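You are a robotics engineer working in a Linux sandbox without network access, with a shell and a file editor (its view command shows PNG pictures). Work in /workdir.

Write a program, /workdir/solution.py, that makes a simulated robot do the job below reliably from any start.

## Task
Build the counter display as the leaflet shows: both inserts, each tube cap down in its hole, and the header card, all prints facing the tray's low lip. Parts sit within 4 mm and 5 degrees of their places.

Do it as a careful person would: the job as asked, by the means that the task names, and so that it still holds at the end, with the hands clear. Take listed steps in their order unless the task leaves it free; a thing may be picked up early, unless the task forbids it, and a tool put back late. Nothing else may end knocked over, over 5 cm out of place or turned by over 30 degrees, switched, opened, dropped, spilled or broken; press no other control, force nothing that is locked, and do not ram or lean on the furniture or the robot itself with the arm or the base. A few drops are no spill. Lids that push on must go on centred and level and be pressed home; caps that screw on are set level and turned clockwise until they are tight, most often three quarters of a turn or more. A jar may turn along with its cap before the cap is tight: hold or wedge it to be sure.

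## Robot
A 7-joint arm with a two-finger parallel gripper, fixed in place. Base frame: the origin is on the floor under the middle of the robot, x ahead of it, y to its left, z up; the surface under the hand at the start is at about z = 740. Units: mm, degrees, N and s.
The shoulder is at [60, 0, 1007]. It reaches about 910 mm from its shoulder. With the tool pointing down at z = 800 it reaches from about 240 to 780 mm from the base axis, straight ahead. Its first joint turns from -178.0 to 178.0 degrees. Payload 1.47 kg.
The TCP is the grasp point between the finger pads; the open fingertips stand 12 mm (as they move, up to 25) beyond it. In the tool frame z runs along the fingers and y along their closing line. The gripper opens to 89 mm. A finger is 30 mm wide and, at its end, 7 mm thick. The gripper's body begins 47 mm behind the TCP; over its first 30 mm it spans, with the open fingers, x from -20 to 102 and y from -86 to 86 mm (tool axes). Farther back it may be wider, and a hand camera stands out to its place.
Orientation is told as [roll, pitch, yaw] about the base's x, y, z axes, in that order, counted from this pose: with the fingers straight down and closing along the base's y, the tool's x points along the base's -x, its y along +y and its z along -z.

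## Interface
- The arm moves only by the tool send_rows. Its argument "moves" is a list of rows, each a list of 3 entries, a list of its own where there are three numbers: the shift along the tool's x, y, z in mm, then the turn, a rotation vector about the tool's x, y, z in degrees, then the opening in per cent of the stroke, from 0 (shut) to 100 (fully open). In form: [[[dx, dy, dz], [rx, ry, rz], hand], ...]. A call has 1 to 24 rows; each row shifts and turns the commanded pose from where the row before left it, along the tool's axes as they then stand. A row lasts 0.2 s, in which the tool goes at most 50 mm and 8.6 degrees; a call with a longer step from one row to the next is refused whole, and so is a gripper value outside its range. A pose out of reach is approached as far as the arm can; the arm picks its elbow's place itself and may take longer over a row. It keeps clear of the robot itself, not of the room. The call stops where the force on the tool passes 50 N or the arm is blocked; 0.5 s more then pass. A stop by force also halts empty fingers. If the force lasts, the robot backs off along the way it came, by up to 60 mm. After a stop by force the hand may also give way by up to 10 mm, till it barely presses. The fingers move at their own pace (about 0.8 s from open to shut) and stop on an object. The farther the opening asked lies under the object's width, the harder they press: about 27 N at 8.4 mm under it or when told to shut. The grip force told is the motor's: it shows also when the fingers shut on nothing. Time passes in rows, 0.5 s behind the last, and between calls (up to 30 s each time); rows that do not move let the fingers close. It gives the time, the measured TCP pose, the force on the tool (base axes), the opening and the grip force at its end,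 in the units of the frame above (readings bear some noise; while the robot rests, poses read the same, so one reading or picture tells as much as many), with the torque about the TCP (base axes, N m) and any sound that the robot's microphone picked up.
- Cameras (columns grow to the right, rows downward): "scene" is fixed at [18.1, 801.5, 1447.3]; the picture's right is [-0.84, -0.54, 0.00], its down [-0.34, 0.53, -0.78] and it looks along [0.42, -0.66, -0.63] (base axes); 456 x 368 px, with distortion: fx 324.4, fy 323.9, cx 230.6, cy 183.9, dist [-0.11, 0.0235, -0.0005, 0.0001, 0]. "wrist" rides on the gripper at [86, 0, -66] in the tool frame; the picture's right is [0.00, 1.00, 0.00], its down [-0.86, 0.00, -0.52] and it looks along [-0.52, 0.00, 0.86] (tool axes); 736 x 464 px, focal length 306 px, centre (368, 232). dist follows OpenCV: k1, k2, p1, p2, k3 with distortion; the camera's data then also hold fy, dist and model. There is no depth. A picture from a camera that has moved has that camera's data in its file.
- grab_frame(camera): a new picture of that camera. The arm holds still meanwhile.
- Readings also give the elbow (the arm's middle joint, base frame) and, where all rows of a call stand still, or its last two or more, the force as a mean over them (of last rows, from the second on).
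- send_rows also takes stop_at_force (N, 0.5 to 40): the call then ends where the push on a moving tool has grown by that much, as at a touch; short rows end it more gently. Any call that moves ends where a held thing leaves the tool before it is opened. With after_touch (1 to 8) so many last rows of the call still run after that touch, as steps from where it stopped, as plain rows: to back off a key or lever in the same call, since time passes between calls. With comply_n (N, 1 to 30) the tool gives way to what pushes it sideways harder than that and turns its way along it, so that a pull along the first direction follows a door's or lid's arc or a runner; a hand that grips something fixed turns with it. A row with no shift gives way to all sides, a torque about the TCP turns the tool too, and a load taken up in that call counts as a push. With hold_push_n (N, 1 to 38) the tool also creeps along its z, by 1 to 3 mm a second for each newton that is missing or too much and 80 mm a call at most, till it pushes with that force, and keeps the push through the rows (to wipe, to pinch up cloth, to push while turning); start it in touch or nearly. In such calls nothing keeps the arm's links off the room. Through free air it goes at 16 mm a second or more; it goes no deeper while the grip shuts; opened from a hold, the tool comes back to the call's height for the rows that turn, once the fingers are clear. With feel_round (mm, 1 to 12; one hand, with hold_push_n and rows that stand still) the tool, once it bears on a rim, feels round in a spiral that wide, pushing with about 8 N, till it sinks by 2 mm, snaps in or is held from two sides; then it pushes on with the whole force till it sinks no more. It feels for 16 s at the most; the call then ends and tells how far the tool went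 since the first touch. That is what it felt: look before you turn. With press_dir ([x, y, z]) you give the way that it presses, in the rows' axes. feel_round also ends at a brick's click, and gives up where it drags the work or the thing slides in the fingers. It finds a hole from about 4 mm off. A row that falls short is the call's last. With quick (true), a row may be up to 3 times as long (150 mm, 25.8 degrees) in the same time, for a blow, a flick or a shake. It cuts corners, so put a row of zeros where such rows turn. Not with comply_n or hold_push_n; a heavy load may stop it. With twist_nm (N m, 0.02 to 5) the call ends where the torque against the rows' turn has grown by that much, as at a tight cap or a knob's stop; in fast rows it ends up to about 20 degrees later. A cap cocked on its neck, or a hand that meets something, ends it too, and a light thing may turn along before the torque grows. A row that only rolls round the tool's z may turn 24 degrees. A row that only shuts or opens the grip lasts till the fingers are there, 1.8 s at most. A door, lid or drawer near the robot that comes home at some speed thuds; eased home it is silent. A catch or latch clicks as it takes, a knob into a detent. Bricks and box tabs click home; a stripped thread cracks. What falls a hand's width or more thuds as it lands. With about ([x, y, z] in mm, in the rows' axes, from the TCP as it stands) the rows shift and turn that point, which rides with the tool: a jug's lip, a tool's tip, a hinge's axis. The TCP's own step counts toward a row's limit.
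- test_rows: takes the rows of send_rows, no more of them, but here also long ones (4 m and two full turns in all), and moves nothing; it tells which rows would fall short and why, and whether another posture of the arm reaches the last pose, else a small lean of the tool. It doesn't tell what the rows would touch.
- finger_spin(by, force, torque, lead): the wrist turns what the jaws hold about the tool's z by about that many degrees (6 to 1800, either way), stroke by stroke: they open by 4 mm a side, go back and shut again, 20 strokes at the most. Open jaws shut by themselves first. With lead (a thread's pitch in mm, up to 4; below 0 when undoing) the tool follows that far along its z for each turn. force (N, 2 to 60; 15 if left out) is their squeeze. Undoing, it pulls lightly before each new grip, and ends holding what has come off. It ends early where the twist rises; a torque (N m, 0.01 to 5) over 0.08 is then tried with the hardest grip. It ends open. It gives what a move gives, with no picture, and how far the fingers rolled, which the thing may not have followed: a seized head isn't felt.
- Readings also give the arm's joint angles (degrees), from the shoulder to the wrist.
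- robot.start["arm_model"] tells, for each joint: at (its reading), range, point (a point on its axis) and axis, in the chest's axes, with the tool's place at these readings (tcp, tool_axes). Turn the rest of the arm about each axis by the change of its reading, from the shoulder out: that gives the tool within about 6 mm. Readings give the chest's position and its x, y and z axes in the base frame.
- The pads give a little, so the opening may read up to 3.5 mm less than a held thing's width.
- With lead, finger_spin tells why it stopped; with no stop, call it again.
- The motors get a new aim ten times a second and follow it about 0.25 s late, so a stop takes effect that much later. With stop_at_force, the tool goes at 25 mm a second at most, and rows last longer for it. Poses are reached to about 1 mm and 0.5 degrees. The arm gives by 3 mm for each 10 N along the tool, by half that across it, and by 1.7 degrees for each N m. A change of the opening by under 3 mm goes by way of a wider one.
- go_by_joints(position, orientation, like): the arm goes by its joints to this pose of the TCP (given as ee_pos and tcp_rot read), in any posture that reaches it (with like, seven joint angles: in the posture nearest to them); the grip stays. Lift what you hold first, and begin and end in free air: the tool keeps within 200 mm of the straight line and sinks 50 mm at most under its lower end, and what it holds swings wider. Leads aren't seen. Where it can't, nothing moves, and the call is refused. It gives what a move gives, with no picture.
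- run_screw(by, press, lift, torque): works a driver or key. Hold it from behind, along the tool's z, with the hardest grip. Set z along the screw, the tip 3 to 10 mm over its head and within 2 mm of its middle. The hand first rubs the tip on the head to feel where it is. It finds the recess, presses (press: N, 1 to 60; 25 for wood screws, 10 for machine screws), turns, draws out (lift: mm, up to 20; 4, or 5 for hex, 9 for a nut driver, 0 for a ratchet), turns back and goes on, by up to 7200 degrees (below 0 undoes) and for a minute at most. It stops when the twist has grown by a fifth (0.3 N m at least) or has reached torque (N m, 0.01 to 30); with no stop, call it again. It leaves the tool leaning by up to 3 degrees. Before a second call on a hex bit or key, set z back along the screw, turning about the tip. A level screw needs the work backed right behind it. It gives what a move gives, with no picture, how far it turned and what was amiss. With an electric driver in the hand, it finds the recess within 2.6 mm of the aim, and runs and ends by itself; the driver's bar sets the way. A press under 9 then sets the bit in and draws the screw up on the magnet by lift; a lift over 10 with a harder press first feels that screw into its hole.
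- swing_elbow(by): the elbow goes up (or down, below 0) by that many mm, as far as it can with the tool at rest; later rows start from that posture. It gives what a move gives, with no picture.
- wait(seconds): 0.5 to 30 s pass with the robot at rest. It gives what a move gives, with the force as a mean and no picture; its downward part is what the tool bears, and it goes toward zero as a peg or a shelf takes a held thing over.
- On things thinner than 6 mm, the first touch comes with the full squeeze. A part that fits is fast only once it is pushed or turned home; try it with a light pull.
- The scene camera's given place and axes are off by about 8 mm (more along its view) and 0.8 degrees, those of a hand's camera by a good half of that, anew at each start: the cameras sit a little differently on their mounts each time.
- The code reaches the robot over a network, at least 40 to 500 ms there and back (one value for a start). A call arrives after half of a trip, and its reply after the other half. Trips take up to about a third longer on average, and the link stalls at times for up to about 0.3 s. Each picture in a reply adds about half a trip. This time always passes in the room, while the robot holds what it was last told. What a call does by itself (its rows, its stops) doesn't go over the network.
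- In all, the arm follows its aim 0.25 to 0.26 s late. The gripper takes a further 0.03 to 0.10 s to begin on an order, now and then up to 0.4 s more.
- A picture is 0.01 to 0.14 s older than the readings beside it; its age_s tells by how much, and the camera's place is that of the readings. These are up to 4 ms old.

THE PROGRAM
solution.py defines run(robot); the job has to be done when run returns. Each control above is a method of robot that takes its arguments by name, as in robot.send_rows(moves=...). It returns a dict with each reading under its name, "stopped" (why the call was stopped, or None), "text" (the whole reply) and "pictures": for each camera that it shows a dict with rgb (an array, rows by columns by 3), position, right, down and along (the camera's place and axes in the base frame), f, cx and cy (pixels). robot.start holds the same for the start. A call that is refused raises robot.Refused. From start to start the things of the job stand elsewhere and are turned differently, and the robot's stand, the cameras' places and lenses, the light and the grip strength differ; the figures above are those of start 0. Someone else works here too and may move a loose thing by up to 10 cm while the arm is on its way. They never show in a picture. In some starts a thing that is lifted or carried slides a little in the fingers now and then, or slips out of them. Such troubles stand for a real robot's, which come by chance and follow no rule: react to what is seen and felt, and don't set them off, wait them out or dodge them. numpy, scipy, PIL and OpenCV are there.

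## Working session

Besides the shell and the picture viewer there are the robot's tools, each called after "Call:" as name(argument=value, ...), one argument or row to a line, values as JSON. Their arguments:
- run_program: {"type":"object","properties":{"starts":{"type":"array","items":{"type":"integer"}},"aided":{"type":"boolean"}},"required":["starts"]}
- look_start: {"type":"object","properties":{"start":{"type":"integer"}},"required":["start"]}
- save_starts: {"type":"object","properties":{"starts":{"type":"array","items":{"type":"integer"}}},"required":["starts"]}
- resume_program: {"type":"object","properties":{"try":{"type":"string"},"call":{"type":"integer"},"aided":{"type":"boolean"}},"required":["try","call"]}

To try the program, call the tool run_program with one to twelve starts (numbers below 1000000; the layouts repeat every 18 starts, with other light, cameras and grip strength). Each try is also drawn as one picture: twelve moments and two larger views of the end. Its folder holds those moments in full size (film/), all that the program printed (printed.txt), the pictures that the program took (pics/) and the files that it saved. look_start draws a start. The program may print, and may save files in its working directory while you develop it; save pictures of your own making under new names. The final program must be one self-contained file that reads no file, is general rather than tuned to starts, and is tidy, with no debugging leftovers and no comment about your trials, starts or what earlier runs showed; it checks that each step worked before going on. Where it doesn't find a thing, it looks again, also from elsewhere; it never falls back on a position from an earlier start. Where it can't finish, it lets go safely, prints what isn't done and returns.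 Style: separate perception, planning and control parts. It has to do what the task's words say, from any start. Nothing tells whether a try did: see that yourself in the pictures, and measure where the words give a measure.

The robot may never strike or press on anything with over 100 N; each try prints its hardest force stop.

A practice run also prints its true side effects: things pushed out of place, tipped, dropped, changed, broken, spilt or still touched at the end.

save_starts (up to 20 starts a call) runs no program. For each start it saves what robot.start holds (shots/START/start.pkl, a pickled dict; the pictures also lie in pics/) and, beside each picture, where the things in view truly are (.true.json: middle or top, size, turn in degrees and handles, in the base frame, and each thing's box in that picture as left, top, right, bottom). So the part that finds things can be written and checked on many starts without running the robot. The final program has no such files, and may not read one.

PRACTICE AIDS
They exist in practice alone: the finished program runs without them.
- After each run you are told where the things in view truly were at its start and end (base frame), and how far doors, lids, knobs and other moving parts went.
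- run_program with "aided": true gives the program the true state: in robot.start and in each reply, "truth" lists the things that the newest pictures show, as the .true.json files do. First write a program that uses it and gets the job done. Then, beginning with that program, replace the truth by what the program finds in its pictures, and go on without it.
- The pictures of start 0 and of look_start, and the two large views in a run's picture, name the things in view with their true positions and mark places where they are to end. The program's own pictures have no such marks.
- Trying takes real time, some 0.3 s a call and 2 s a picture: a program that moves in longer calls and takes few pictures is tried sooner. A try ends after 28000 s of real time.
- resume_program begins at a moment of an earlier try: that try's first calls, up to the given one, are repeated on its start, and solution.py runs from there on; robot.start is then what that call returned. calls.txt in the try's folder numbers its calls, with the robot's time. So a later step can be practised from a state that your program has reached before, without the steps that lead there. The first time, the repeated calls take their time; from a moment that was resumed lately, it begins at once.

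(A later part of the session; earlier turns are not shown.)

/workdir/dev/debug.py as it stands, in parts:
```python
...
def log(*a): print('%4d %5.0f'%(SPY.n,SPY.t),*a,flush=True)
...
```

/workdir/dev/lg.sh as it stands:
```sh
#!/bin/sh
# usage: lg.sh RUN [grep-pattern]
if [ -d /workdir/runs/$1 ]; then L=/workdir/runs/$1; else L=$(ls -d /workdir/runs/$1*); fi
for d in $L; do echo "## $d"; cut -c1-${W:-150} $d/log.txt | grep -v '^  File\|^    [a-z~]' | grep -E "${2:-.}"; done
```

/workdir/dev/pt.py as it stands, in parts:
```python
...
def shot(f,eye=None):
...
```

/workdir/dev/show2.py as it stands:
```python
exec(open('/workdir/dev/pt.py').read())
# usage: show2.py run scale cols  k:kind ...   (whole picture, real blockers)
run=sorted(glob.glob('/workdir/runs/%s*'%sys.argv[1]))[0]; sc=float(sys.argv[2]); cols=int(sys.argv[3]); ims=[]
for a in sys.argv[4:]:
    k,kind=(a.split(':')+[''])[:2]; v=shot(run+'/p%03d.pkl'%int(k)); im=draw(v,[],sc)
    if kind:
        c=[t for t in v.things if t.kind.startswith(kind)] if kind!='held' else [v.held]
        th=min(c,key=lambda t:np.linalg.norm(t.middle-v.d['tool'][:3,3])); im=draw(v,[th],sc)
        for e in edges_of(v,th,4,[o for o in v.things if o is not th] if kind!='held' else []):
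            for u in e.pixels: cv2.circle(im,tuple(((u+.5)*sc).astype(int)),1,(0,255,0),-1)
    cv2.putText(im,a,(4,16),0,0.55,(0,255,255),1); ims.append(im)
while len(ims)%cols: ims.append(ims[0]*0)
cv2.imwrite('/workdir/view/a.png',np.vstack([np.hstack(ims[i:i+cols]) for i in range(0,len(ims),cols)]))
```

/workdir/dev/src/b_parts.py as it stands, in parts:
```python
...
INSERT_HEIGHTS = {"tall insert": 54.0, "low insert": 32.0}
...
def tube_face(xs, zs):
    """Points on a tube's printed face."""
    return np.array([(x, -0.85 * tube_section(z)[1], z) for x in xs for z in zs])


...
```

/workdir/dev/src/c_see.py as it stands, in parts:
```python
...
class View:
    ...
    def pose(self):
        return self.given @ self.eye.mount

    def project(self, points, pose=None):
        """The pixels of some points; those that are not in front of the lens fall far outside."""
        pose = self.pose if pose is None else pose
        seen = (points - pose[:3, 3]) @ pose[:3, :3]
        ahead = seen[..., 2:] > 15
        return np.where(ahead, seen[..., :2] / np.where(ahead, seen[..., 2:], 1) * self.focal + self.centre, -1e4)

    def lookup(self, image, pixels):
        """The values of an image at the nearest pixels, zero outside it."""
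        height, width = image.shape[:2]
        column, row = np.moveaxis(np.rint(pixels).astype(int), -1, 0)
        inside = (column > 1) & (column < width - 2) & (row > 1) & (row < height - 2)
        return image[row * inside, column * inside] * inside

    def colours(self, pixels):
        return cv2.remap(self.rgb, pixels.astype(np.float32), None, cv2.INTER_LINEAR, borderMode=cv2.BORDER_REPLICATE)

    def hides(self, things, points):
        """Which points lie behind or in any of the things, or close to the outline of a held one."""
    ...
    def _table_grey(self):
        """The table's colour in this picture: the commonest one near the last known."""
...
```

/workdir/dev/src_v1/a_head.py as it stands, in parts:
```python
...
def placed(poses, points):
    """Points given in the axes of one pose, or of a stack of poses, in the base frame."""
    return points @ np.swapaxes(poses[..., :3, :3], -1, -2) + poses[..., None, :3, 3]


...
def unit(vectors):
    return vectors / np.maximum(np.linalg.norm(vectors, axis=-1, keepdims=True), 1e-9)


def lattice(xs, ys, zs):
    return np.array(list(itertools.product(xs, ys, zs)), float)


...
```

Call:
run_program(
  starts=[1,38,39,40],
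  aided=true,
)

```text
start 1: the program ran to its end; ended at 811 s after 381 calls; force stops 0; side effects: none; picture: runs/023_start1/film.png
truly, at the start (base frame, mm): display tray middle [490.0, 58.0, 759.0], turned -180.0 degrees; tall display insert middle [679.0, 194.0, 767.0], turned -177.0 degrees; low display insert middle [650.0, 477.0, 756.0], turned -45.0 degrees; header card middle [776.0, -182.0, 848.0], turned -109.0 degrees; body cream travel tube middle [445.0, 466.0, 748.0], turned -97.0 degrees; body cream travel tube middle [534.0, -137.0, 748.0], turned -81.0 degrees; foot balm travel tube middle [463.0, 342.0, 748.0], turned -87.0 degrees; foot balm travel tube middle [563.0, -285.0, 748.0], turned -90.0 degrees; foot balm travel tube middle [521.0, -57.0, 748.0], turned -85.0 degrees; hand cream travel tube middle [587.0, 295.0, 748.0], turned -128.0 degrees; hand cream travel tube middle [443.0, -231.0, 748.0], turned -119.0 degrees; hand cream travel tube middle [456.0, 261.0, 748.0], turned -63.0 degrees
truly, at the end (base frame, mm): display tray middle [490.0, 57.0, 759.0], turned -179.0 degrees; tall display insert middle [491.0, 31.0, 771.0], turned -179.0 degrees; low display insert middle [489.0, 86.0, 760.0], turned 1.0 degrees; header card middle [776.0, -182.0, 848.0], turned -109.0 degrees; body cream travel tube middle [445.0, 466.0, 748.0], turned -97.0 degrees; body cream travel tube middle [534.0, -137.0, 748.0], turned -81.0 degrees; foot balm travel tube middle [416.0, 153.0, 753.0], turned 126.0 degrees; foot balm travel tube middle [563.0, -285.0, 748.0], turned -90.0 degrees; foot balm travel tube middle [420.0, 31.0, 830.0], turned -179.0 degrees; hand cream travel tube middle [587.0, 295.0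, 748.0], turned -128.0 degrees; hand cream travel tube middle [443.0, -231.0, 748.0], turned -119.0 degrees; hand cream travel tube middle [456.0, 261.0, 748.0], turned -63.0 degrees
['Stopped: could not place the pink tube: the pink tube is not where it was. Not done: pink tube, cream tube, cream tube, green tube, green tube, green tube, pink tube, card.'] troubles 13 finds 12 misfits 0
calls 381 pics 61 sim 811 real 585 cpu 280

start 38: the program ran to its end; ended at 1143 s after 665 calls; force stops 0; side effects: none; picture: runs/023_start38/film.png
truly, at the start (base frame, mm): display tray middle [635.0, 79.0, 759.0], turned 100.0 degrees; tall display insert middle [730.0, 348.0, 767.0], turned 101.0 degrees; low display insert middle [606.0, 310.0, 756.0], turned -74.0 degrees; header card middle [594.0, -248.0, 848.0], turned -99.0 degrees; body cream travel tube middle [543.0, 479.0, 748.0], turned -89.0 degrees; body cream travel tube middle [434.0, -193.0, 748.0], turned -97.0 degrees; foot balm travel tube middle [437.0, 269.0, 748.0], turned -92.0 degrees; foot balm travel tube middle [440.0, -359.0, 748.0], turned -120.0 degrees; foot balm travel tube middle [441.0, -76.0, 748.0], turned -103.0 degrees; hand cream travel tube middle [464.0, 330.0, 748.0], turned -91.0 degrees; hand cream travel tube middle [482.0, -265.0, 748.0], turned -97.0 degrees; hand cream travel tube middle [458.0, 149.0, 748.0], turned -60.0 degrees
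truly, at the end (base frame, mm): display tray middle [636.0, 78.0, 759.0], turned 100.0 degrees; tall display insert middle [610.0, 74.0, 771.0], turned 100.0 degrees; low display insert middle [666.0, 84.0, 760.0], turned -80.0 degrees; header card middle [575.0, 68.0, 844.0], turned 100.0 degrees; body cream travel tube middle [621.0, 5.0, 830.0], turned 100.0 degrees; body cream travel tube middle [614.0, 50.0, 830.0], turned 100.0 degrees; foot balm travel tube middle [606.0, 97.0, 830.0], turned 100.0 degrees; foot balm travel tube middle [678.0, 14.0, 808.0], turned 100.0 degrees; foot balm travel tube middle [597.0, 144.0, 830.0], turned 100.0 degrees; hand cream travel tube middle [662.0, 107.0, 808.0], turned 100.0 degrees; hand cream travel tube middle [671.0, 59.0, 808.0], turned 100.0 degrees; hand cream travel tube middle [655.0, 153.0, 808.0], turned 100.0 degrees
[] troubles 1 finds 1 misfits 1
calls 665 pics 75 sim 1143 real 562 cpu 61

start 39: the program ran to its end; ended at 789 s after 566 calls; force stops 0; side effects: none; picture: runs/023_start39/film.png
truly, at the start (base frame, mm): display tray middle [622.0, 218.0, 759.0], turned -79.0 degrees; tall display insert middle [711.0, 469.0, 767.0], turned -69.0 degrees; low display insert middle [572.0, 551.0, 756.0], turned 73.0 degrees; header card middle [753.0, -16.0, 848.0], turned -101.0 degrees; body cream travel tube middle [446.0, 608.0, 748.0], turned -98.0 degrees; body cream travel tube middle [496.0, -30.0, 748.0], turned -84.0 degrees; foot balm travel tube middle [430.0, 430.0, 748.0], turned -105.0 degrees; foot balm travel tube middle [472.0, -212.0, 748.0], turned -100.0 degrees; foot balm travel tube middle [500.0, 49.0, 748.0], turned -103.0 degrees; hand cream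 travel tube middle [429.0, 507.0, 748.0], turned -76.0 degrees; hand cream travel tube middle [443.0, -111.0, 748.0], turned -72.0 degrees; hand cream travel tube middle [434.0, 312.0, 748.0], turned -61.0 degrees
truly, at the end (base frame, mm): display tray middle [623.0, 218.0, 759.0], turned -78.0 degrees; tall display insert middle [649.0, 223.0, 771.0], turned 102.0 degrees; low display insert middle [593.0, 213.0, 760.0], turned -77.0 degrees; header card middle [681.0, 231.0, 844.0], turned -78.0 degrees; body cream travel tube middle [635.0, 292.0, 830.0], turned -78.0 degrees; body cream travel tube middle [643.0, 246.0, 830.0], turned -78.0 degrees; foot balm travel tube middle [653.0, 200.0, 830.0], turned -78.0 degrees; foot balm travel tube middle [579.0, 283.0, 808.0], turned -77.0 degrees; foot balm travel tube middle [663.0, 153.0, 830.0], turned -78.0 degrees; hand cream travel tube middle [588.0, 235.0, 808.0], turned -77.0 degrees; hand cream travel tube middle [599.0, 190.0, 808.0], turned -77.0 degrees; hand cream travel tube middle [608.0, 145.0, 808.0], turned -77.0 degrees; display leaflet middle [937.0, 300.0, 873.0], turned -95.0 degrees; slotted block middle [763.0, -18.0, 757.0], turned -101.0 degrees
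[] troubles 0 finds 0 misfits 0
calls 566 pics 67 sim 789 real 403 cpu 36

start 40: the program ran to its end; ended at 1196 s after 949 calls; force stops 0; side effects: none; picture: runs/023_start40/film.png
truly, at the start (base frame, mm): display tray middle [552.0, 207.0, 759.0], turned 101.0 degrees; tall display insert middle [565.0, 435.0, 767.0], turned -92.0 degrees; low display insert middle [486.0, 445.0, 756.0], turned -91.0 degrees; header card middle [614.0, -46.0, 848.0], turned -85.0 degrees; body cream travel tube middle [353.0, 565.0, 748.0], turned -103.0 degrees; body cream travel tube middle [484.0, -3.0, 748.0], turned -77.0 degrees; foot balm travel tube middle [378.0, 375.0, 748.0], turned -94.0 degrees; foot balm travel tube middle [431.0, -253.0, 748.0], turned -79.0 degrees; foot balm travel tube middle [334.0, 58.0, 748.0], turned -100.0 degrees; hand cream travel tube middle [362.0, 470.0, 748.0], turned -94.0 degrees; hand cream travel tube middle [444.0, -94.0, 748.0], turned -115.0 degrees; hand cream travel tube middle [349.0, 228.0, 748.0], turned -74.0 degrees
truly, at the end (base frame, mm): display tray middle [553.0, 209.0, 759.0], turned 100.0 degrees; tall display insert middle [530.0, 206.0, 771.0], turned -80.0 degrees; low display insert middle [585.0, 214.0, 760.0], turned -80.0 degrees; header card middle [614.0, -46.0, 848.0], turned -85.0 degrees; body cream travel tube middle [534.0, 184.0, 830.0], turned 100.0 degrees; body cream travel tube middle [541.0, 137.0, 830.0], turned 99.0 degrees; foot balm travel tube middle [496.0, 356.0, 790.0], turned -18.0 degrees; foot balm travel tube middle [431.0, -253.0, 748.0], turned -79.0 degrees; foot balm travel tube middle [526.0, 230.0, 830.0], turned 100.0 degrees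; hand cream travel tube middle [362.0, 470.0, 748.0], turned -94.0 degrees; hand cream travel tube middle [444.0, -94.0, 748.0], turned -115.0 degrees; hand cream travel tube middle [349.0, 228.0, 748.0], turned -74.0 degrees; display leaflet middle [789.0, 350.0, 873.0], turned -84.0 degrees
['Stopped: could not place the pink tube: the arm was stopped. Not done: pink tube, pink tube, green tube, green tube, green tube, card.'] troubles 10 finds 3 misfits 30
calls 949 pics 93 sim 1196 real 615 cpu 43
```

```bash
cd /workdir; W=165 dev/lg.sh 023_start1 | awk '/FILL 3/,/xxx/' | grep -v 'stop: stopped in row [0-9]*: the force' | head -70
```

```text
 210   322 === FILL 3 pink tube [23.5  0.  36. ]
 210   322 take pink tube lying [462.7 342.6 748.3] -> upright [490.4 362.1 790.3] cost 2/0/69
 215   329   refit p031 pink tube True 0.91 moved [ 0.  -0.2 -0.4] err [-0.3  0.   0.3 -0.2] tilt 98
 220   336   took w 30.4
 224   344   hold p032 True 0.91 [-0.   0.2 -0.2 -0.2  0.1 -0.2] err [-0.1 -0.4 -0.9  0.1] tilt 1 w 30.4
 229   352 take pink tube upright [490.4 362.1 790.3] -> built [467.4  30.7 830.3] cost 0/0/16
 234   362   refit p033 pink tube True 0.71 moved [ 1.2 -1.2 -4.3] err [ 0.6 -0.2  0.3 -4.1] tilt 0
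 239   368   took w 6.1
 240   372    stop: stopped in row 12: the held thing left the tool; the commanded pose is now the measured one [471.3, 39.9, 929.4] [-0.3, -0.6, 0.4] [-0.01, 0.02, 
 240   372   TROUBLE the arm was stopped
 242   376 FIND pink tube [471.1  40.1 748.3]
 246   380   found True lying [458.5 163.4 748.3] err [ 0.5  0.4  0.3 -0.1] tilt 98
 246   380 take pink tube lying [458.5 163.4 748.3] -> lying [490.4 187.1 748.3] cost 0/0/105
 251   408   refit p035 pink tube True 0.72 moved [-0.9 -0.3  0.3] err [-0.2 -0.2  0.3  0.3] tilt 98
 256   416   took w 20.2
 257   417    stop: stopped in row 2: the held thing left the tool; the commanded pose is now the measured one [470.0, 170.1, 836.2] [0.5, 0.1, -0.5] [0.01, -0.01, 0
 257   417   TROUBLE the arm was stopped
 259   421 FIND pink tube [470.  170.1 748.3]
 267   430   refit p037 pink tube False 0.40 moved [0. 0. 0.] err [ 3.1 -1.1 -4.7  2.5] tilt 89
 271   435   refit p038 pink tube True 0.51 moved [-2.5 -1.7  0.3] err [ 0.8 -3.  -4.7  2.7] tilt 89
 275   440   refit p039 pink tube True 0.56 moved [1.9 1.6 0.1] err [ 2.7 -1.5 -4.7  2.8] tilt 89
 275   440   found True lying [418.7 151.5 748.3] err [ 2.7 -1.5 -4.7  2.8] tilt 89
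 275   440 take pink tube lying [418.7 151.5 748.3] -> lying [490.4 187.1 748.3] cost 0/8/112
 280   463   refit p040 pink tube False 0.43 moved [0. 0. 0.] err [ 2.7 -1.5 -4.7  2.8] tilt 89
 280   463   TROUBLE the pink tube is not where it was
 282   467 FIND pink tube [418.7 151.5 748.3]
 286   472   found True lying [419.2 152.3 748.3] err [ 3.2 -0.7 -4.7  2.7] tilt 89
 286   472 take pink tube lying [419.2 152.3 748.3] -> lying [490.4 187.1 748.3] cost 0/5/112
 290   494   refit p042 pink tube False 0.41 moved [0. 0. 0.] err [ 3.2 -0.7 -4.7  2.7] tilt 89
 290   494   TROUBLE the pink tube is not where it was
 292   498 FIND pink tube [419.2 152.3 748.3]
 296   502   found True lying [419.  151.8 748.3] err [ 3.  -1.2 -4.7  2.6] tilt 89
 296   502 take pink tube lying [419.  151.8 748.3] -> lying [490.4 187.1 748.3] cost 0/7/112
 300   524   refit p044 pink tube False 0.41 moved [0. 0. 0.] err [ 3.  -1.2 -4.7  2.6] tilt 89
 300   524   TROUBLE the pink tube is not where it was
 302   528 FIND pink tube [419.  151.8 748.3]
 306   533   found True lying [419.2 152.  748.3] err [ 3.2 -1.  -4.7  2.9] tilt 89
 306   533 take pink tube lying [419.2 152.  748.3] -> lying [490.4 187.1 748.3] cost 0/6/112
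 310   554   refit p046 pink tube False 0.40 moved [0. 0. 0.] err [ 3.2 -1.  -4.7  2.9] tilt 89
 310   554   TROUBLE the pink tube is not where it was
 312   559 FIND pink tube [419.2 152.  748.3]
 316   563   found True lying [419.5 152.  748.3] err [ 3.5 -1.  -4.7  2.7] tilt 89
 316   563 take pink tube lying [419.5 152.  748.3] -> lying [490.4 187.1 748.3] cost 0/6/112
 320   587   refit p048 pink tube False 0.42 moved [0. 0. 0.] err [ 3.5 -1.  -4.7  2.7] tilt 89
 320   587   TROUBLE the pink tube is not where it was
 322   592 FIND pink tube [419.5 152.  748.3]
 326   596   found True lying [418.9 152.  748.3] err [ 2.9 -1.  -4.7  2.7] tilt 89
 326   596 take pink tube lying [418.9 152.  748.3] -> lying [490.4 187.1 748.3] cost 0/6/112
 330   623   refit p050 pink tube False 0.44 moved [0. 0. 0.] err [ 2.9 -1.  -4.7  2.7] tilt 89
 330   623   TROUBLE the pink tube is not where it was
 332   627 FIND pink tube [418.9 152.  748.3]
 336   632   found True lying [419.  152.1 748.3] err [ 3.  -0.9 -4.7  2.7] tilt 89
 336   632 take pink tube lying [419.  152.1 748.3] -> lying [490.4 187.1 748.3] cost 0/6/112
 340   661   refit p052 pink tube False 0.43 moved [0. 0. 0.] err [ 3.  -0.9 -4.7  2.7] tilt 89
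 340   661   TROUBLE the pink tube is not where it was
 342   666 FIND pink tube [419.  152.1 748.3]
 346   670   found True lying [419.1 151.7 748.3] err [ 3.1 -1.3 -4.7  2.6] tilt 89
 346   670 take pink tube lying [419.1 151.7 748.3] -> lying [490.4 187.1 748.3] cost 0/8/112
 350   700   refit p054 pink tube False 0.46 moved [0. 0. 0.] err [ 3.1 -1.3 -4.7  2.6] tilt 89
 350   700   TROUBLE the pink tube is not where it was
 352   704 FIND pink tube [419.1 151.7 748.3]
 356   708   found True lying [419.1 152.1 748.3] err [ 3.1 -0.9 -4.7  2.8] tilt 89
 356   708 take pink tube lying [419.1 152.1 748.3] -> lying [490.4 187.1 748.3] cost 0/6/112
 360   732   refit p056 pink tube False 0.42 moved [0. 0. 0.] err [ 3.1 -0.9 -4.7  2.8] tilt 89
 360   732   TROUBLE the pink tube is not where it was
 362   736 FIND pink tube [419.1 152.1 748.3]
 366   740   found True lying [419.4 151.9 748.3] err [ 3.4 -1.1 -4.7  2.7] tilt 89
 366   740 take pink tube lying [419.4 151.9 748.3] -> lying [490.4 187.1 748.3] cost 0/7/112
 370   764   refit p058 pink tube False 0.44 moved [0. 0. 0.] err [ 3.4 -1.1 -4.7  2.7] tilt 89
 370   764   TROUBLE the pink tube is not where it was
```

```bash
cd /workdir && W=165 dev/lg.sh 023_start40 | awk '/FILL 0/,/FILL 2/' | grep -v 'stop: stopped in row [0-9]*: the force'; W=165 dev/lg.sh 023_start40 | awk '/FILL 5/,/xxx/' | head -60
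```

```text
  45    75 === FILL 0 tall insert [ 0.  25.3  4. ]
  45    75 take tall insert upright [565.1 434.6 767.4] -> built [527.4 202.8 771.4] cost 0/0/15
  50    84   refit p011 tall insert True 0.91 moved [ 0.1  0.1 -0. ] err [ 0.2 -0.3  0.4  0.1] tilt 0
  57    91   hold p012 True 0.86 [-0.1  0.3 -0.8  0.5 -0.3 -0.2] err [ 0.6 -0.6  0.2  0.2] tilt 0 w 55.3
  57    91   took w 55.3
  61    97   hold p013 True 0.78 [ 0.2 -0.1 -6.7 -0.1  0.1  0.2] err [ 0.6  0.1  0.3 -0.2] tilt 0 w 54.6
  61    97   refit p013 tray True 0.96 moved [-0.3 -0.4 -0. ] err [-0.1  0.1  0.4 -0.4] tilt 0
  67   103   dips True [ 0.   0.1 -4.7] n 6 [0.4, -0.2, 0.1] [0.01, 0.03, -0.01]
  70   108   bottoms True -0.2
  70   108   enter True at [-0.9 -1.  -0.2] [-0.6, 0.3, 0.4] [-0.03, -0.01, -0.01]
  74   112   refit p014 tall insert True 0.85 moved [0.6 1.1 0.3] err [-0.3 -0.4  0.4 -0.1] tilt 0
  74   112   refit p014 tray True 0.79 moved [-0.2 -0.6 -0.4] err [ 0.3 -0.3  0.4 -0.5] tilt 0
  74   112   confirm True err [-0.3 -0.4  0.4 -0.1] tilt 0
  74   112 === FILL 1 low insert [  0.  -31.2   4. ]
  74   112 take low insert upright [485.3 445.  756.4] -> built [583.  213.4 760.4] cost 0/0/9
  80   122   refit p015 low insert True 0.90 moved [ 0.1 -0.1 -0.1] err [-0.6 -0.   0.4  0.2] tilt 0
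  87   130   hold p016 True 0.82 [-0.7  0.2 -0.5  0.4 -0.   0.1] err [-0.3  0.5 -0.6  0.3] tilt 0 w 54.9
  87   130   took w 54.9
  91   135   hold p017 True 0.79 [-0.1 -0.1 -0.2 -0.1  0.1 -0. ] err [ 0.2  0.6 -0.6  0.3] tilt 0 w 54.9
  91   135   refit p017 tall insert False 0.53 moved [0. 0. 0.] err [-0.3 -0.4  0.4 -0.1] tilt 0
  91   135   refit p017 tray False 0.26 moved [0. 0. 0.] err [ 0.3 -0.3  0.4 -0.5] tilt 0
  91   135   TROUBLE the display is not where it was
  97   145   hold p018 True 0.82 [ 0.   0.1  0.1  0.1 -0.1  0. ] err [-0.1  0.7 -0.4  0.2] tilt 0 w 54.9
 102   152 FIND tray [552.3 207.7 759.4]
 106   157   refit p019 tall insert True 1.00 moved [0.2 0.1 0.1] err [-0.1 -0.4  0.4 -0. ] tilt 0
 106   157   refit p019 tray True 0.91 moved [ 0.3 -0.3  0.1] err [ 0.8 -0.4  0.4 -0.4] tilt 0
 106   157   found True upright [552.8 207.6 759.4] err [ 0.8 -0.4  0.4 -0.4] tilt 0
 106   157 take low insert upright [485.4 445.  756.4] -> built [583.5 213.3 760.4] cost 0/0/9
 111   170   refit p020 low insert True 0.90 moved [0.  0.9 0. ] err [ 0.4 -0.1  0.4  0.2] tilt 0
 118   177   hold p021 True 0.78 [-0.3 -0.  -0.   0.2  0.  -0.1] err [-0.5  0.  -0.3  0.2] tilt 0 w 54.9
 118   177   took w 54.9
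 122   183   hold p022 True 0.77 [-0.1  0.2 -0.2  0.2  0.2  0.1] err [ 0.2  0.6 -0.1  0.5] tilt 0 w 54.9
 122   183   refit p022 tall insert True 0.63 moved [ 0.  -0.1 -0.1] err [-0.1 -0.4  0.4 -0.1] tilt 0
 122   183   refit p022 tray False 0.05 moved [0. 0. 0.] err [ 0.9 -0.5  0.4 -0.5] tilt 0
 127   190   enter True at [-0.  -7.7 25.3] [0.5, 0.1, -0.8] [0.0, 0.01, 0.06]
 133   199   bottoms True -0.2
 136   202   refit p023 low insert True 0.90 moved [-1.9 -0.5  0.3] err [-0.4 -0.4  0.4 -0.2] tilt 0
 136   202   refit p023 tray True 0.82 moved [ 0.9  0.9 -0.3] err [-0.1  0.7  0.4 -0.5] tilt 0
 136   202   confirm True err [-0.4 -0.4  0.4 -0.2] tilt 0
 136   202 === FILL 2 cream tube [-70.5   0.   36. ]
 300   444 === FILL 5 pink tube [70.5  0.  36. ]
 300   444 take pink tube lying [377.8 375.5 748.4] -> upright [382.8 369.1 790.4] cost 2/0/76
 305   452   refit p041 pink tube True 0.93 moved [ 0.3 -0.2 -0. ] err [ 0.1  0.3  0.4 -0.1] tilt 98
 310   460   took w 30.6
 314   468   hold p042 True 0.96 [ 0.5 -0.5 -0.3 -0.2 -0.4  0.1] err [-0.3 -0.5 -0.1  0.2] tilt 0 w 30.6
 317   473    stop: stopped in row 7: the force on the [361.4, 371.9, 786.5] [0.2, -0.2, 0.1] [-0.01, -0.01, 0.0] w 30.6
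 319   475 take pink tube upright [382.8 369.1 790.4] -> built [513.6 272.7 830.4] cost 0/2/17
 324   484   refit p043 pink tube True 0.72 moved [0.7 0.9 2.2] err [ 0.5 -0.   0.4  2.1] tilt 0
 329   490   took w 5.9
 334   500   hold p044 True 0.86 [-0.6 -0.5  0.  -0.3  1.  -0. ] err [-0.5 -0.   0.2  0.4] tilt 0 w 5.9
 334   500   refit p044 tall insert True 0.76 moved [-1.1  6.5 -0. ] err [-1.6  6.8  0.4  0.5] tilt 0
 334   500   refit p044 tray False 0.25 moved [0. 0. 0.] err [-0.8  7.1  0.4 -0.3] tilt 0
 350   516   dips False [ 0.1 -1.  -2.6] n 16 [0.4, -0.2, 3.7] [0.0, 0.0, 0.01]
 350   516   enter False at [ 0.7  0.6 17.4] [0.4, -0.2, 3.7] [0.0, 0.0, 0.01]
 354   519   hold p045 True 0.82 [2.3 0.2 0.1 0.1 0.8 0. ] err [-0.7  3.5  6.3  0.4] tilt 0 w 4.8
 354   519   refit p045 tall insert True 0.76 moved [ 0.4 -0.3 -0. ] err [-1.3  5.5  0.4  0.4] tilt 0
 354   519   refit p045 tray True 0.59 moved [ 1.  -6.2 -0. ] err [ 0.5 -0.5  0.4 -0.4] tilt 0
 356   522    stop: stopped in row 5: the force on the [514.6, 274.0, 911.9] [-0.5, 0.2, 1.1] [0.03, -0.02, -0.03] w 4.8
 356   522   dips False [ 0.2 -0.9  3.7] n 2 [-0.5, 0.2, 1.1] [0.03, -0.02, -0.03]
 356   522   enter False at [ 0.6  0.6 23.7] [-0.5, 0.2, 1.1] [0.03, -0.02, -0.03]
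 360   525   hold p046 True 0.82 [-2.2  0.6 -0.1  0.4 -0.   0. ] err [ 0.2  0.9 -0.   0.5] tilt 0 w 4.8
 360   525   refit p046 tall insert True 0.78 moved [-0.2  0.5 -0. ] err [-1.5  6.   0.4  0.4] tilt 0
 360   525   refit p046 tray True 0.56 moved [ 0.1 -0.6  0. ] err [ 0.4 -0.5  0.4 -0.4] tilt 0
 366   532   dips False [ 0.5 -0.8 -2.3] n 6 [0.0, -0.1, 3.4] [-0.01, 0.02, 0.02]
 366   532   enter False at [ 0.7  0.7 17.6] [0.0, -0.1, 3.4] [-0.01, 0.02, 0.02]
 370   534   hold p047 True 0.82 [1.3 0.1 0.  0.1 0.2 0. ] err [-0.2  3.   4.1 -0.5] tilt 0 w 3.8
 370   534   refit p047 tall insert True 0.79 moved [ 0.2 -0.1 -0.1] err [-1.3  5.9  0.4  0.3] tilt 0
 370   534   refit p047 tray True 0.56 moved [-0.2  0.1  0.1] err [ 0.4 -0.6  0.4 -0.4] tilt 0
 380   545   dips False [ 0.6 -1.7  0.9] n 10 [-0.3, -1.4, 8.8] [0.07, 0.03, 0.01]
 380   545   enter False at [ 1.1  1.  20.9] [-0.3, -1.4, 8.8] [0.07, 0.03, 0.01]
 384   548   hold p048 True 0.82 [-0.9 -0.2 -0.  -0.1 -0.1 -0. ] err [-0.3  1.   1.2 -0.5] tilt 0 w 3.8
 384   548   refit p048 tall insert True 0.77 moved [ 0.4  0.5 -0.1] err [-0.9  6.4  0.4  0.2] tilt 0
 384   548   refit p048 tray True 0.72 moved [-0.2 -0.2  0.1] err [ 0.6 -0.4  0.4 -0.4] tilt 0
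 400   564   dips False [ 0.5 -0.9 -1.5] n 16 [-0.9, -1.2, 4.7] [0.01, 0.02, 0.01]
 400   564   enter False at [ 1.1  0.5 18.5] [-0.9, -1.2, 4.7] [0.01, 0.02, 0.01]
 404   567   hold p049 True 0.82 [-0.2  0.3 -0.   0.2 -0.1  0. ] err [0.1 1.1 1.3 0.5] tilt 0 w 3.5
 404   567   refit p049 tall insert True 0.79 moved [0.1 0.1 0. ] err [-0.8  5.5  0.4  0.2] tilt 0
 404   567   refit p049 tray True 0.84 moved [-0.1  0.2  0. ] err [ 0.6 -0.1  0.4 -0.4] tilt 0
 412   575   dips False [ 0.1 -0.8 -1.9] n 8 [0.2, 0.2, 3.0] [-0.01, -0.06, 0.0]
 412   575   enter False at [ 0.8  0.9 18.1] [0.2, 0.2, 3.0] [-0.01, -0.06, 0.0]
 412   575   TROUBLE it does not go in
 419   588   hold p050 True 0.96 [-0.3 -0.3  0.  -0.2  0.6 -0. ] err [ 0.6 -1.   1.2 -0.4] tilt 2 w 3.5
 422   593    stop: stopped in row 6: the force on the [507.6, 398.0, 857.7] [0.0, -0.2, 0.4] [0.0, -0.04, 0.01] w 3.5
 424   595 take pink tube upright [507.8 394.1 790.4] -> built [513.7 279.9 830.4] cost 0/0/15
 429   599   refit p051 pink tube True 0.75 moved [ 0.3 -0.7  1.1] err [0.1 0.3 0.4 0.6] tilt 0
 434   606   took w 0.1
 435   606    stop: stopped in row 1: the held thing left the tool; the commanded pose is now the measured one [508.5, 394.7, 893.4] [-0.7, 0.5, 0.0] [0.0, 0.03, -0.
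 435   606   TROUBLE the arm was stopped
 437   610 FIND pink tube [508.5 394.7 748.4]
 445   621   refit p053 pink tube True 0.86 moved [-0.8  0.1  0.2] err [-0.6  0.2  0.4 -0.5] tilt 0
 449   626   refit p054 pink tube True 0.86 moved [0.2 0.4 0.3] err [-0.4  0.6  0.4 -0.2] tilt 0
 449   626   found True upright [508.6 394.6 790.4] err [-0.4  0.6  0.4 -0.2] tilt 0
 449   626 take pink tube upright [508.6 394.6 790.4] -> built [513.7 279.9 830.4] cost 0/0/15
 454   633   refit p055 pink tube True 0.79 moved [ 0.3 -0.5  1.7] err [-0.1  0.1  0.4  1.5] tilt 0
 459   639   took w 6.1
 464   649   hold p056 True 0.82 [ 0.2 -0.1  0.  -0.1  1.   0. ] err [-0.4  1.8  3.1  0.4] tilt 0 w 5.6
 464   649   refit p056 tall insert True 0.81 moved [ 0.   0.8 -0.1] err [-1.7  6.2  0.4  0.1] tilt 0
 464   649   refit p056 tray True 0.94 moved [-0.  -0.7  0. ] err [ 0.6 -0.1  0.4 -0.5] tilt 0
 470   655   dips False [ 0.3 -1.4 -0.2] n 6 [-0.3, -0.6, 5.6] [-0.06, -0.03, -0.02]
 470   655   enter False at [ 0.4  1.  19.7] [-0.3, -0.6, 5.6] [-0.06, -0.03, -0.02]
```

```bash
cd /workdir && python3 dev/show2.py 023_start40 1 2 17:tall 22:tall 44:tall 46:tall; cp view/a.png view/b.png; python3 dev/show2.py 023_start1 1 2 34:pink 35:pink 36:pink 40:pink; W=165 dev/lg.sh 023_start40 | tail -12;  W=165 dev/lg.sh 023_start38 | grep -B3 -A6 'TROUBLE\|enter False'
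```

```text
 919  1144   enter False at [ 0.7  1.2 18.2] [-1.0, -0.8, 4.8] [-0.04, 0.04, -0.02]
 919  1144   TROUBLE it does not go in
 926  1157   hold p090 True 0.89 [-0.3 -0.2  0.  -0.1  0.7 -0. ] err [ 0.5 -1.   0.5  0.1] tilt 1 w 5.8
 929  1162    stop: stopped in row 7: the force on the [482.2, 395.4, 850.0] [0.8, -0.2, 0.5] [0.04, -0.02, -0.01] w 5.8
 931  1165 take pink tube upright [482.8 394.1 790.4] -> built [517.3 282.1 830.4] cost 0/0/15
 936  1169   refit p091 pink tube True 0.74 moved [-0.4 -1.5  0.6] err [ 0.4 -0.4  0.4  0.4] tilt 0
 941  1175   took w 5.9
 942  1179    stop: stopped in row 17: the held thing left the tool; the commanded pose is now the measured one [503.5, 338.3, 932.7] [1.3, -0.9, -0.6] [0.0, 0.06, 0
 942  1179    SOUND ['heard: thud']
 942  1179   TROUBLE the arm was stopped
Stopped: could not place the pink tube: the arm was stopped. Not done: pink tube, pink tube, green tube, green tube, green tube, card.
 946  1185   TROUBLE the pink tube has left the fingers
 117   200   hold p020 True 0.72 [-0.7  0.4 -0.6  0.7  0.3  0.2] err [ 0.5  0.3 -0.4 -0.1] tilt 1 w 55.0
 117   200   refit p020 tall insert False 0.54 moved [0. 0. 0.] err [ 0.3 -0.5  0.4 -0.1] tilt 0
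 117   200   refit p020 tray False 0.00 moved [0. 0. 0.] err [ 0.8 -0.1  0.4 -0.2] tilt 0
 117   200   TROUBLE the display is not where it was
 123   213   hold p021 True 0.72 [ 0.7 -0.1  0.6 -0.  -0.3 -0.2] err [0.5 0.  0.2 0.3] tilt 1 w 55.0
 126   219    stop: stopped in row 7: the force on the [608.0, 310.7, 783.9] [-1.0, 0.9, 0.2] [0.01, -0.02, 0.03] w 55.0
 128   222 FIND tray [635.8  77.9 759.4]
 132   228   refit p022 tall insert True 1.00 moved [-0.4  0.9  0. ] err [-0.   0.4  0.4 -0.1] tilt 0
 132   228   refit p022 tray True 0.82 moved [0.4 0.1 0.1] err [ 0.8  0.9  0.4 -0. ] tilt 0
 132   228   found True upright [635.8  78.9 759.4] err [ 0.8  0.9  0.4 -0. ] tilt 0
--
 371   638   refit p047 tall insert True 1.00 moved [-0.4  0.2  0.1] err [-0.1  0.   0.4  0.1] tilt 0
 371   638   refit p047 tray True 0.94 moved [ 0.1  0.  -0.1] err [ 0.   0.8  0.4 -0. ] tilt 0
 379   649   dips False [-0.6 -0.3 -4.7] n 8 [-0.1, 0.4, 0.5] [-0.02, -0.01, -0.02]
 379   649   enter False at [ 1.2 -0.3 15.3] [-0.1, 0.4, 0.5] [-0.02, -0.01, -0.02]
 383   653   hold p048 True 0.80 [-1.1 -0.  -0.   0.  -0.5  0. ] err [ 0.1 -1.8  2.8 -0.1] tilt 1 w 5.7
 383   653   refit p048 tall insert True 1.00 moved [-0.  -0.1  0. ] err [-0.1 -0.   0.4  0.2] tilt 0
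 383   653   refit p048 tray True 0.90 moved [-0.   0.  -0.1] err [-0.1  0.8  0.4 -0.1] tilt 0
 389   661   dips True [ 0.2 -0.2 -4.5] n 6 [-0.1, -0.1, -1.0] [-0.02, -0.03, 0.02]
 390   664    stop: stopped in row 7: the force on the [620.9, 8.5, 889.0] [-0.3, -0.2, 1.0] [0.03, 0.0, -0.01] w 5.7
 390   664   bottoms True 2.8
```

View /workdir/view/b.png

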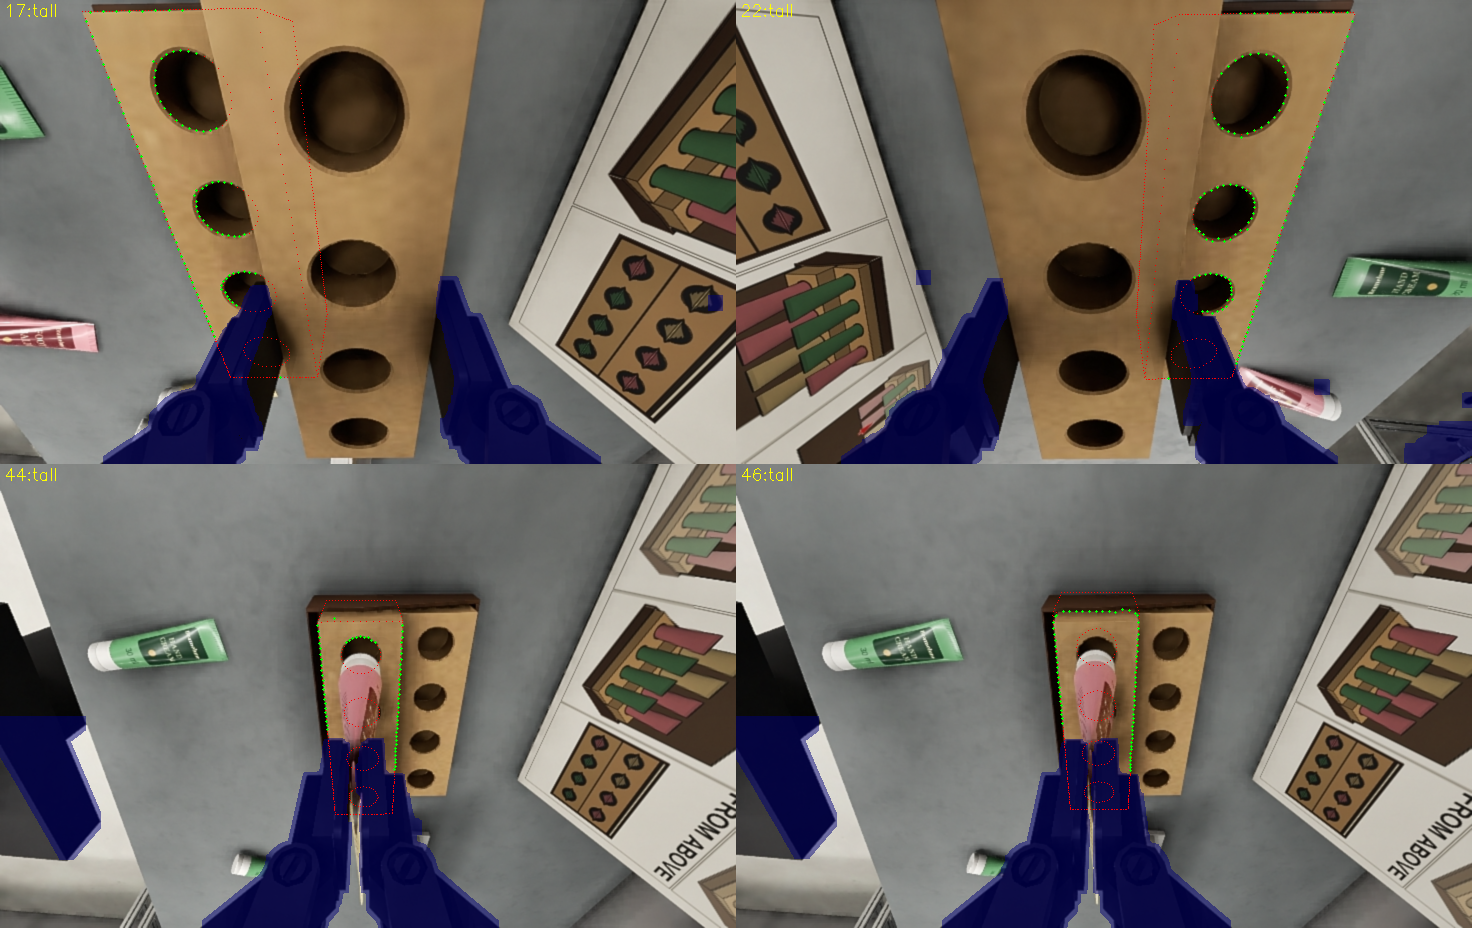

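View /workdir/view/a.png

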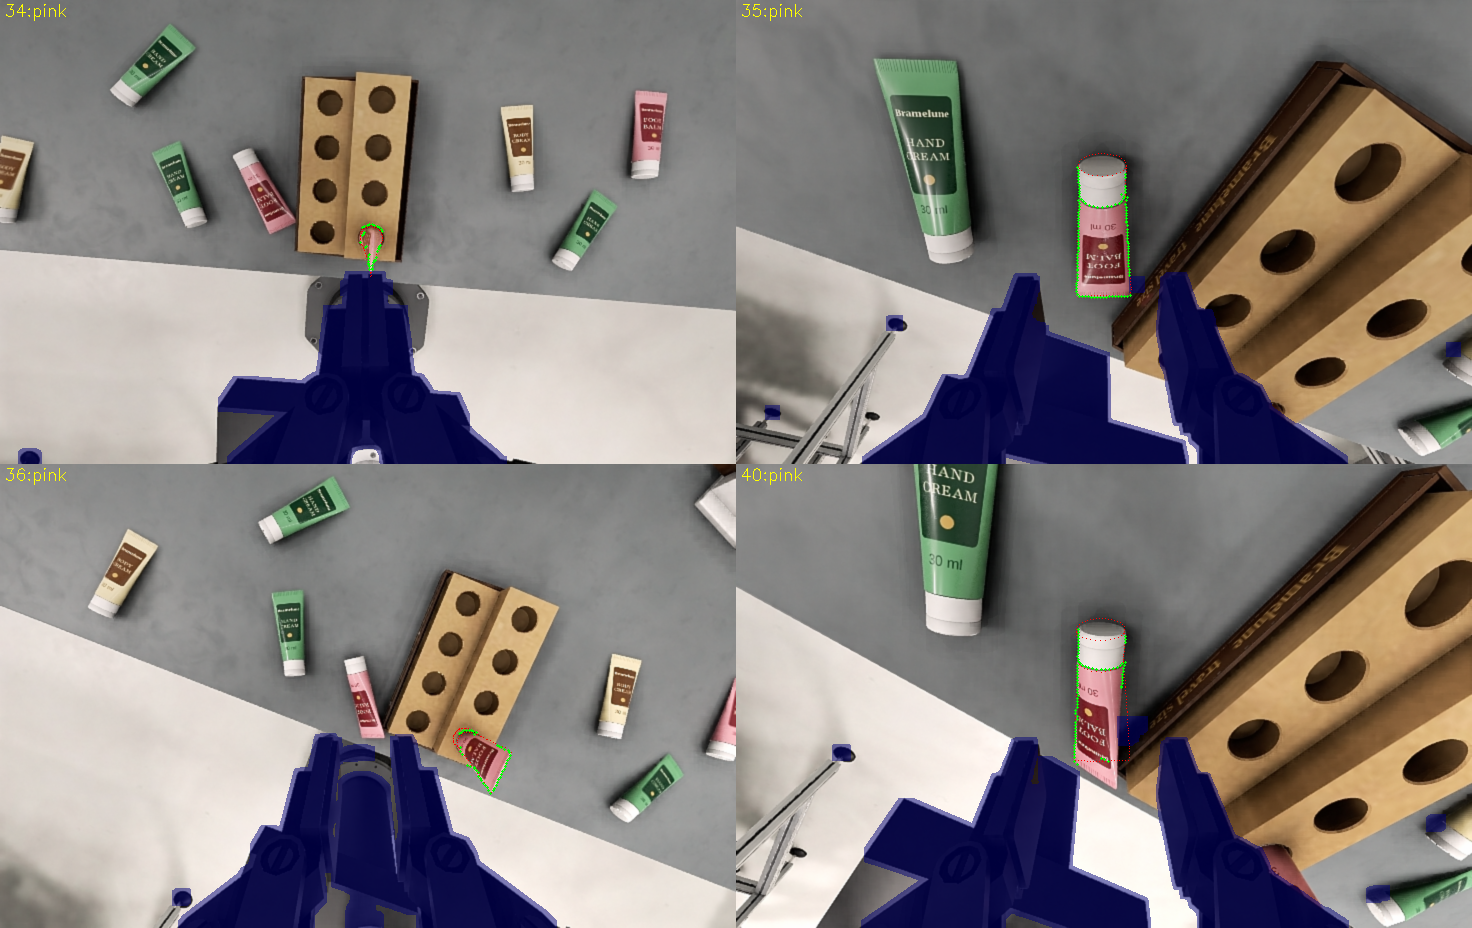

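```bash
cd /workdir && cat > dev/t10.py <<'E'
exec(open('/workdir/dev/pt.py').read())
for run in sorted(glob.glob('/workdir/runs/02[23]_*'))+['/workdir/runs/018_start0']:
  S=collections.defaultdict(list)
  for f in sorted(glob.glob(run+'/p0*.pkl'))[7:60:2]:
    v=shot(f); g=v._table_grey()
    for t in v.things:
        if t.rest=='held': continue
        if t.kind=='cream tube':
            side=np.sign(-unit(v.pose[:3,3]-t.middle)@t.pose[:3,1]); P=tube_face((-8,0,8),(90,94))*(1,side,1); key='cream '+t.rest
        elif 'insert' in t.kind: P=lattice((-88,-47,0,47,88),(-21,21),[INSERT_HEIGHTS[t.kind]]); key='tan'
        else: continue
        W=placed(t.pose,P); px=v.project(W); ok=v.lookup(v.open,px)&~v.hides([o for o in v.things if o is not t and o.kind!='tray'],W)
        if ok.any():
            r,gr,b=np.log((v.colours(px[ok][:,None])[:,0]+6)/(g+6)).T
            S[key]+=list(np.c_[np.degrees(np.arctan2(b-gr,r-gr)),np.hypot(b-gr,r-gr),gr])
  print(run[-11:])
  for k in ('cream lying','cream built','tan'):
    if S[k]: print('  %-12s'%k,len(S[k]),*np.percentile(S[k],[10,50,90],axis=0).T)
E
python3 dev/t10.py
```

```text
022_start16
  cream lying  14 [-92.25 -79.51 -77.83] [0.05 0.13 0.21] [0.43 0.58 0.65]
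  cream built  52 [-74.83 -70.66 -59.42] [0.12 0.31 0.35] [-0.25  0.26  0.34]
  tan          172 [-64.94 -59.85 -55.2 ] [0.38 0.45 0.51] [-0.36  0.07  0.29]
/023_start1
  cream lying  185 [-68.66 -64.54 -62.56] [0.14 0.15 0.17] [0.45 0.49 0.54]
  tan          293 [-63.02 -60.31 -56.32] [0.36 0.41 0.47] [-0.06  0.21  0.27]
023_start38
  cream lying  48 [-72.97 -70.18 -68.9 ] [0.19 0.21 0.31] [0.34 0.61 0.65]
  cream built  29 [-69.68 -67.76 -64.75] [0.29 0.32 0.34] [-0.1   0.27  0.41]
  tan          202 [-59.42 -56.84 -54.14] [0.43 0.48 0.53] [-0.48  0.04  0.28]
023_start39
  cream lying  47 [-88.95 -81.56 -71.98] [0.07 0.11 0.33] [0.3  0.53 0.59]
  cream built  62 [-78.45 -73.65 -72.47] [0.24 0.32 0.37] [-0.01  0.22  0.29]
  tan          195 [-65.82 -59.86 -55.39] [0.38 0.46 0.53] [-0.37  0.03  0.24]
023_start40
  cream lying  43 [-73.23 -69.11 -58.15] [0.08 0.17 0.43] [-1.84  0.5   0.76]
  cream built  24 [-68.06 -66.34 -54.35] [0.07 0.37 0.41] [-0.09 -0.02  0.3 ]
  tan          241 [-62.26 -58.72 -55.07] [0.39 0.45 0.53] [-0.38  0.14  0.29]
/018_start0
  cream lying  100 [-69.39 -67.97 -67.02] [0.19 0.2  0.21] [0.55 0.59 0.63]
  tan          160 [-61.39 -60.12 -56.54] [0.39 0.43 0.48] [0.09 0.32 0.38]
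```

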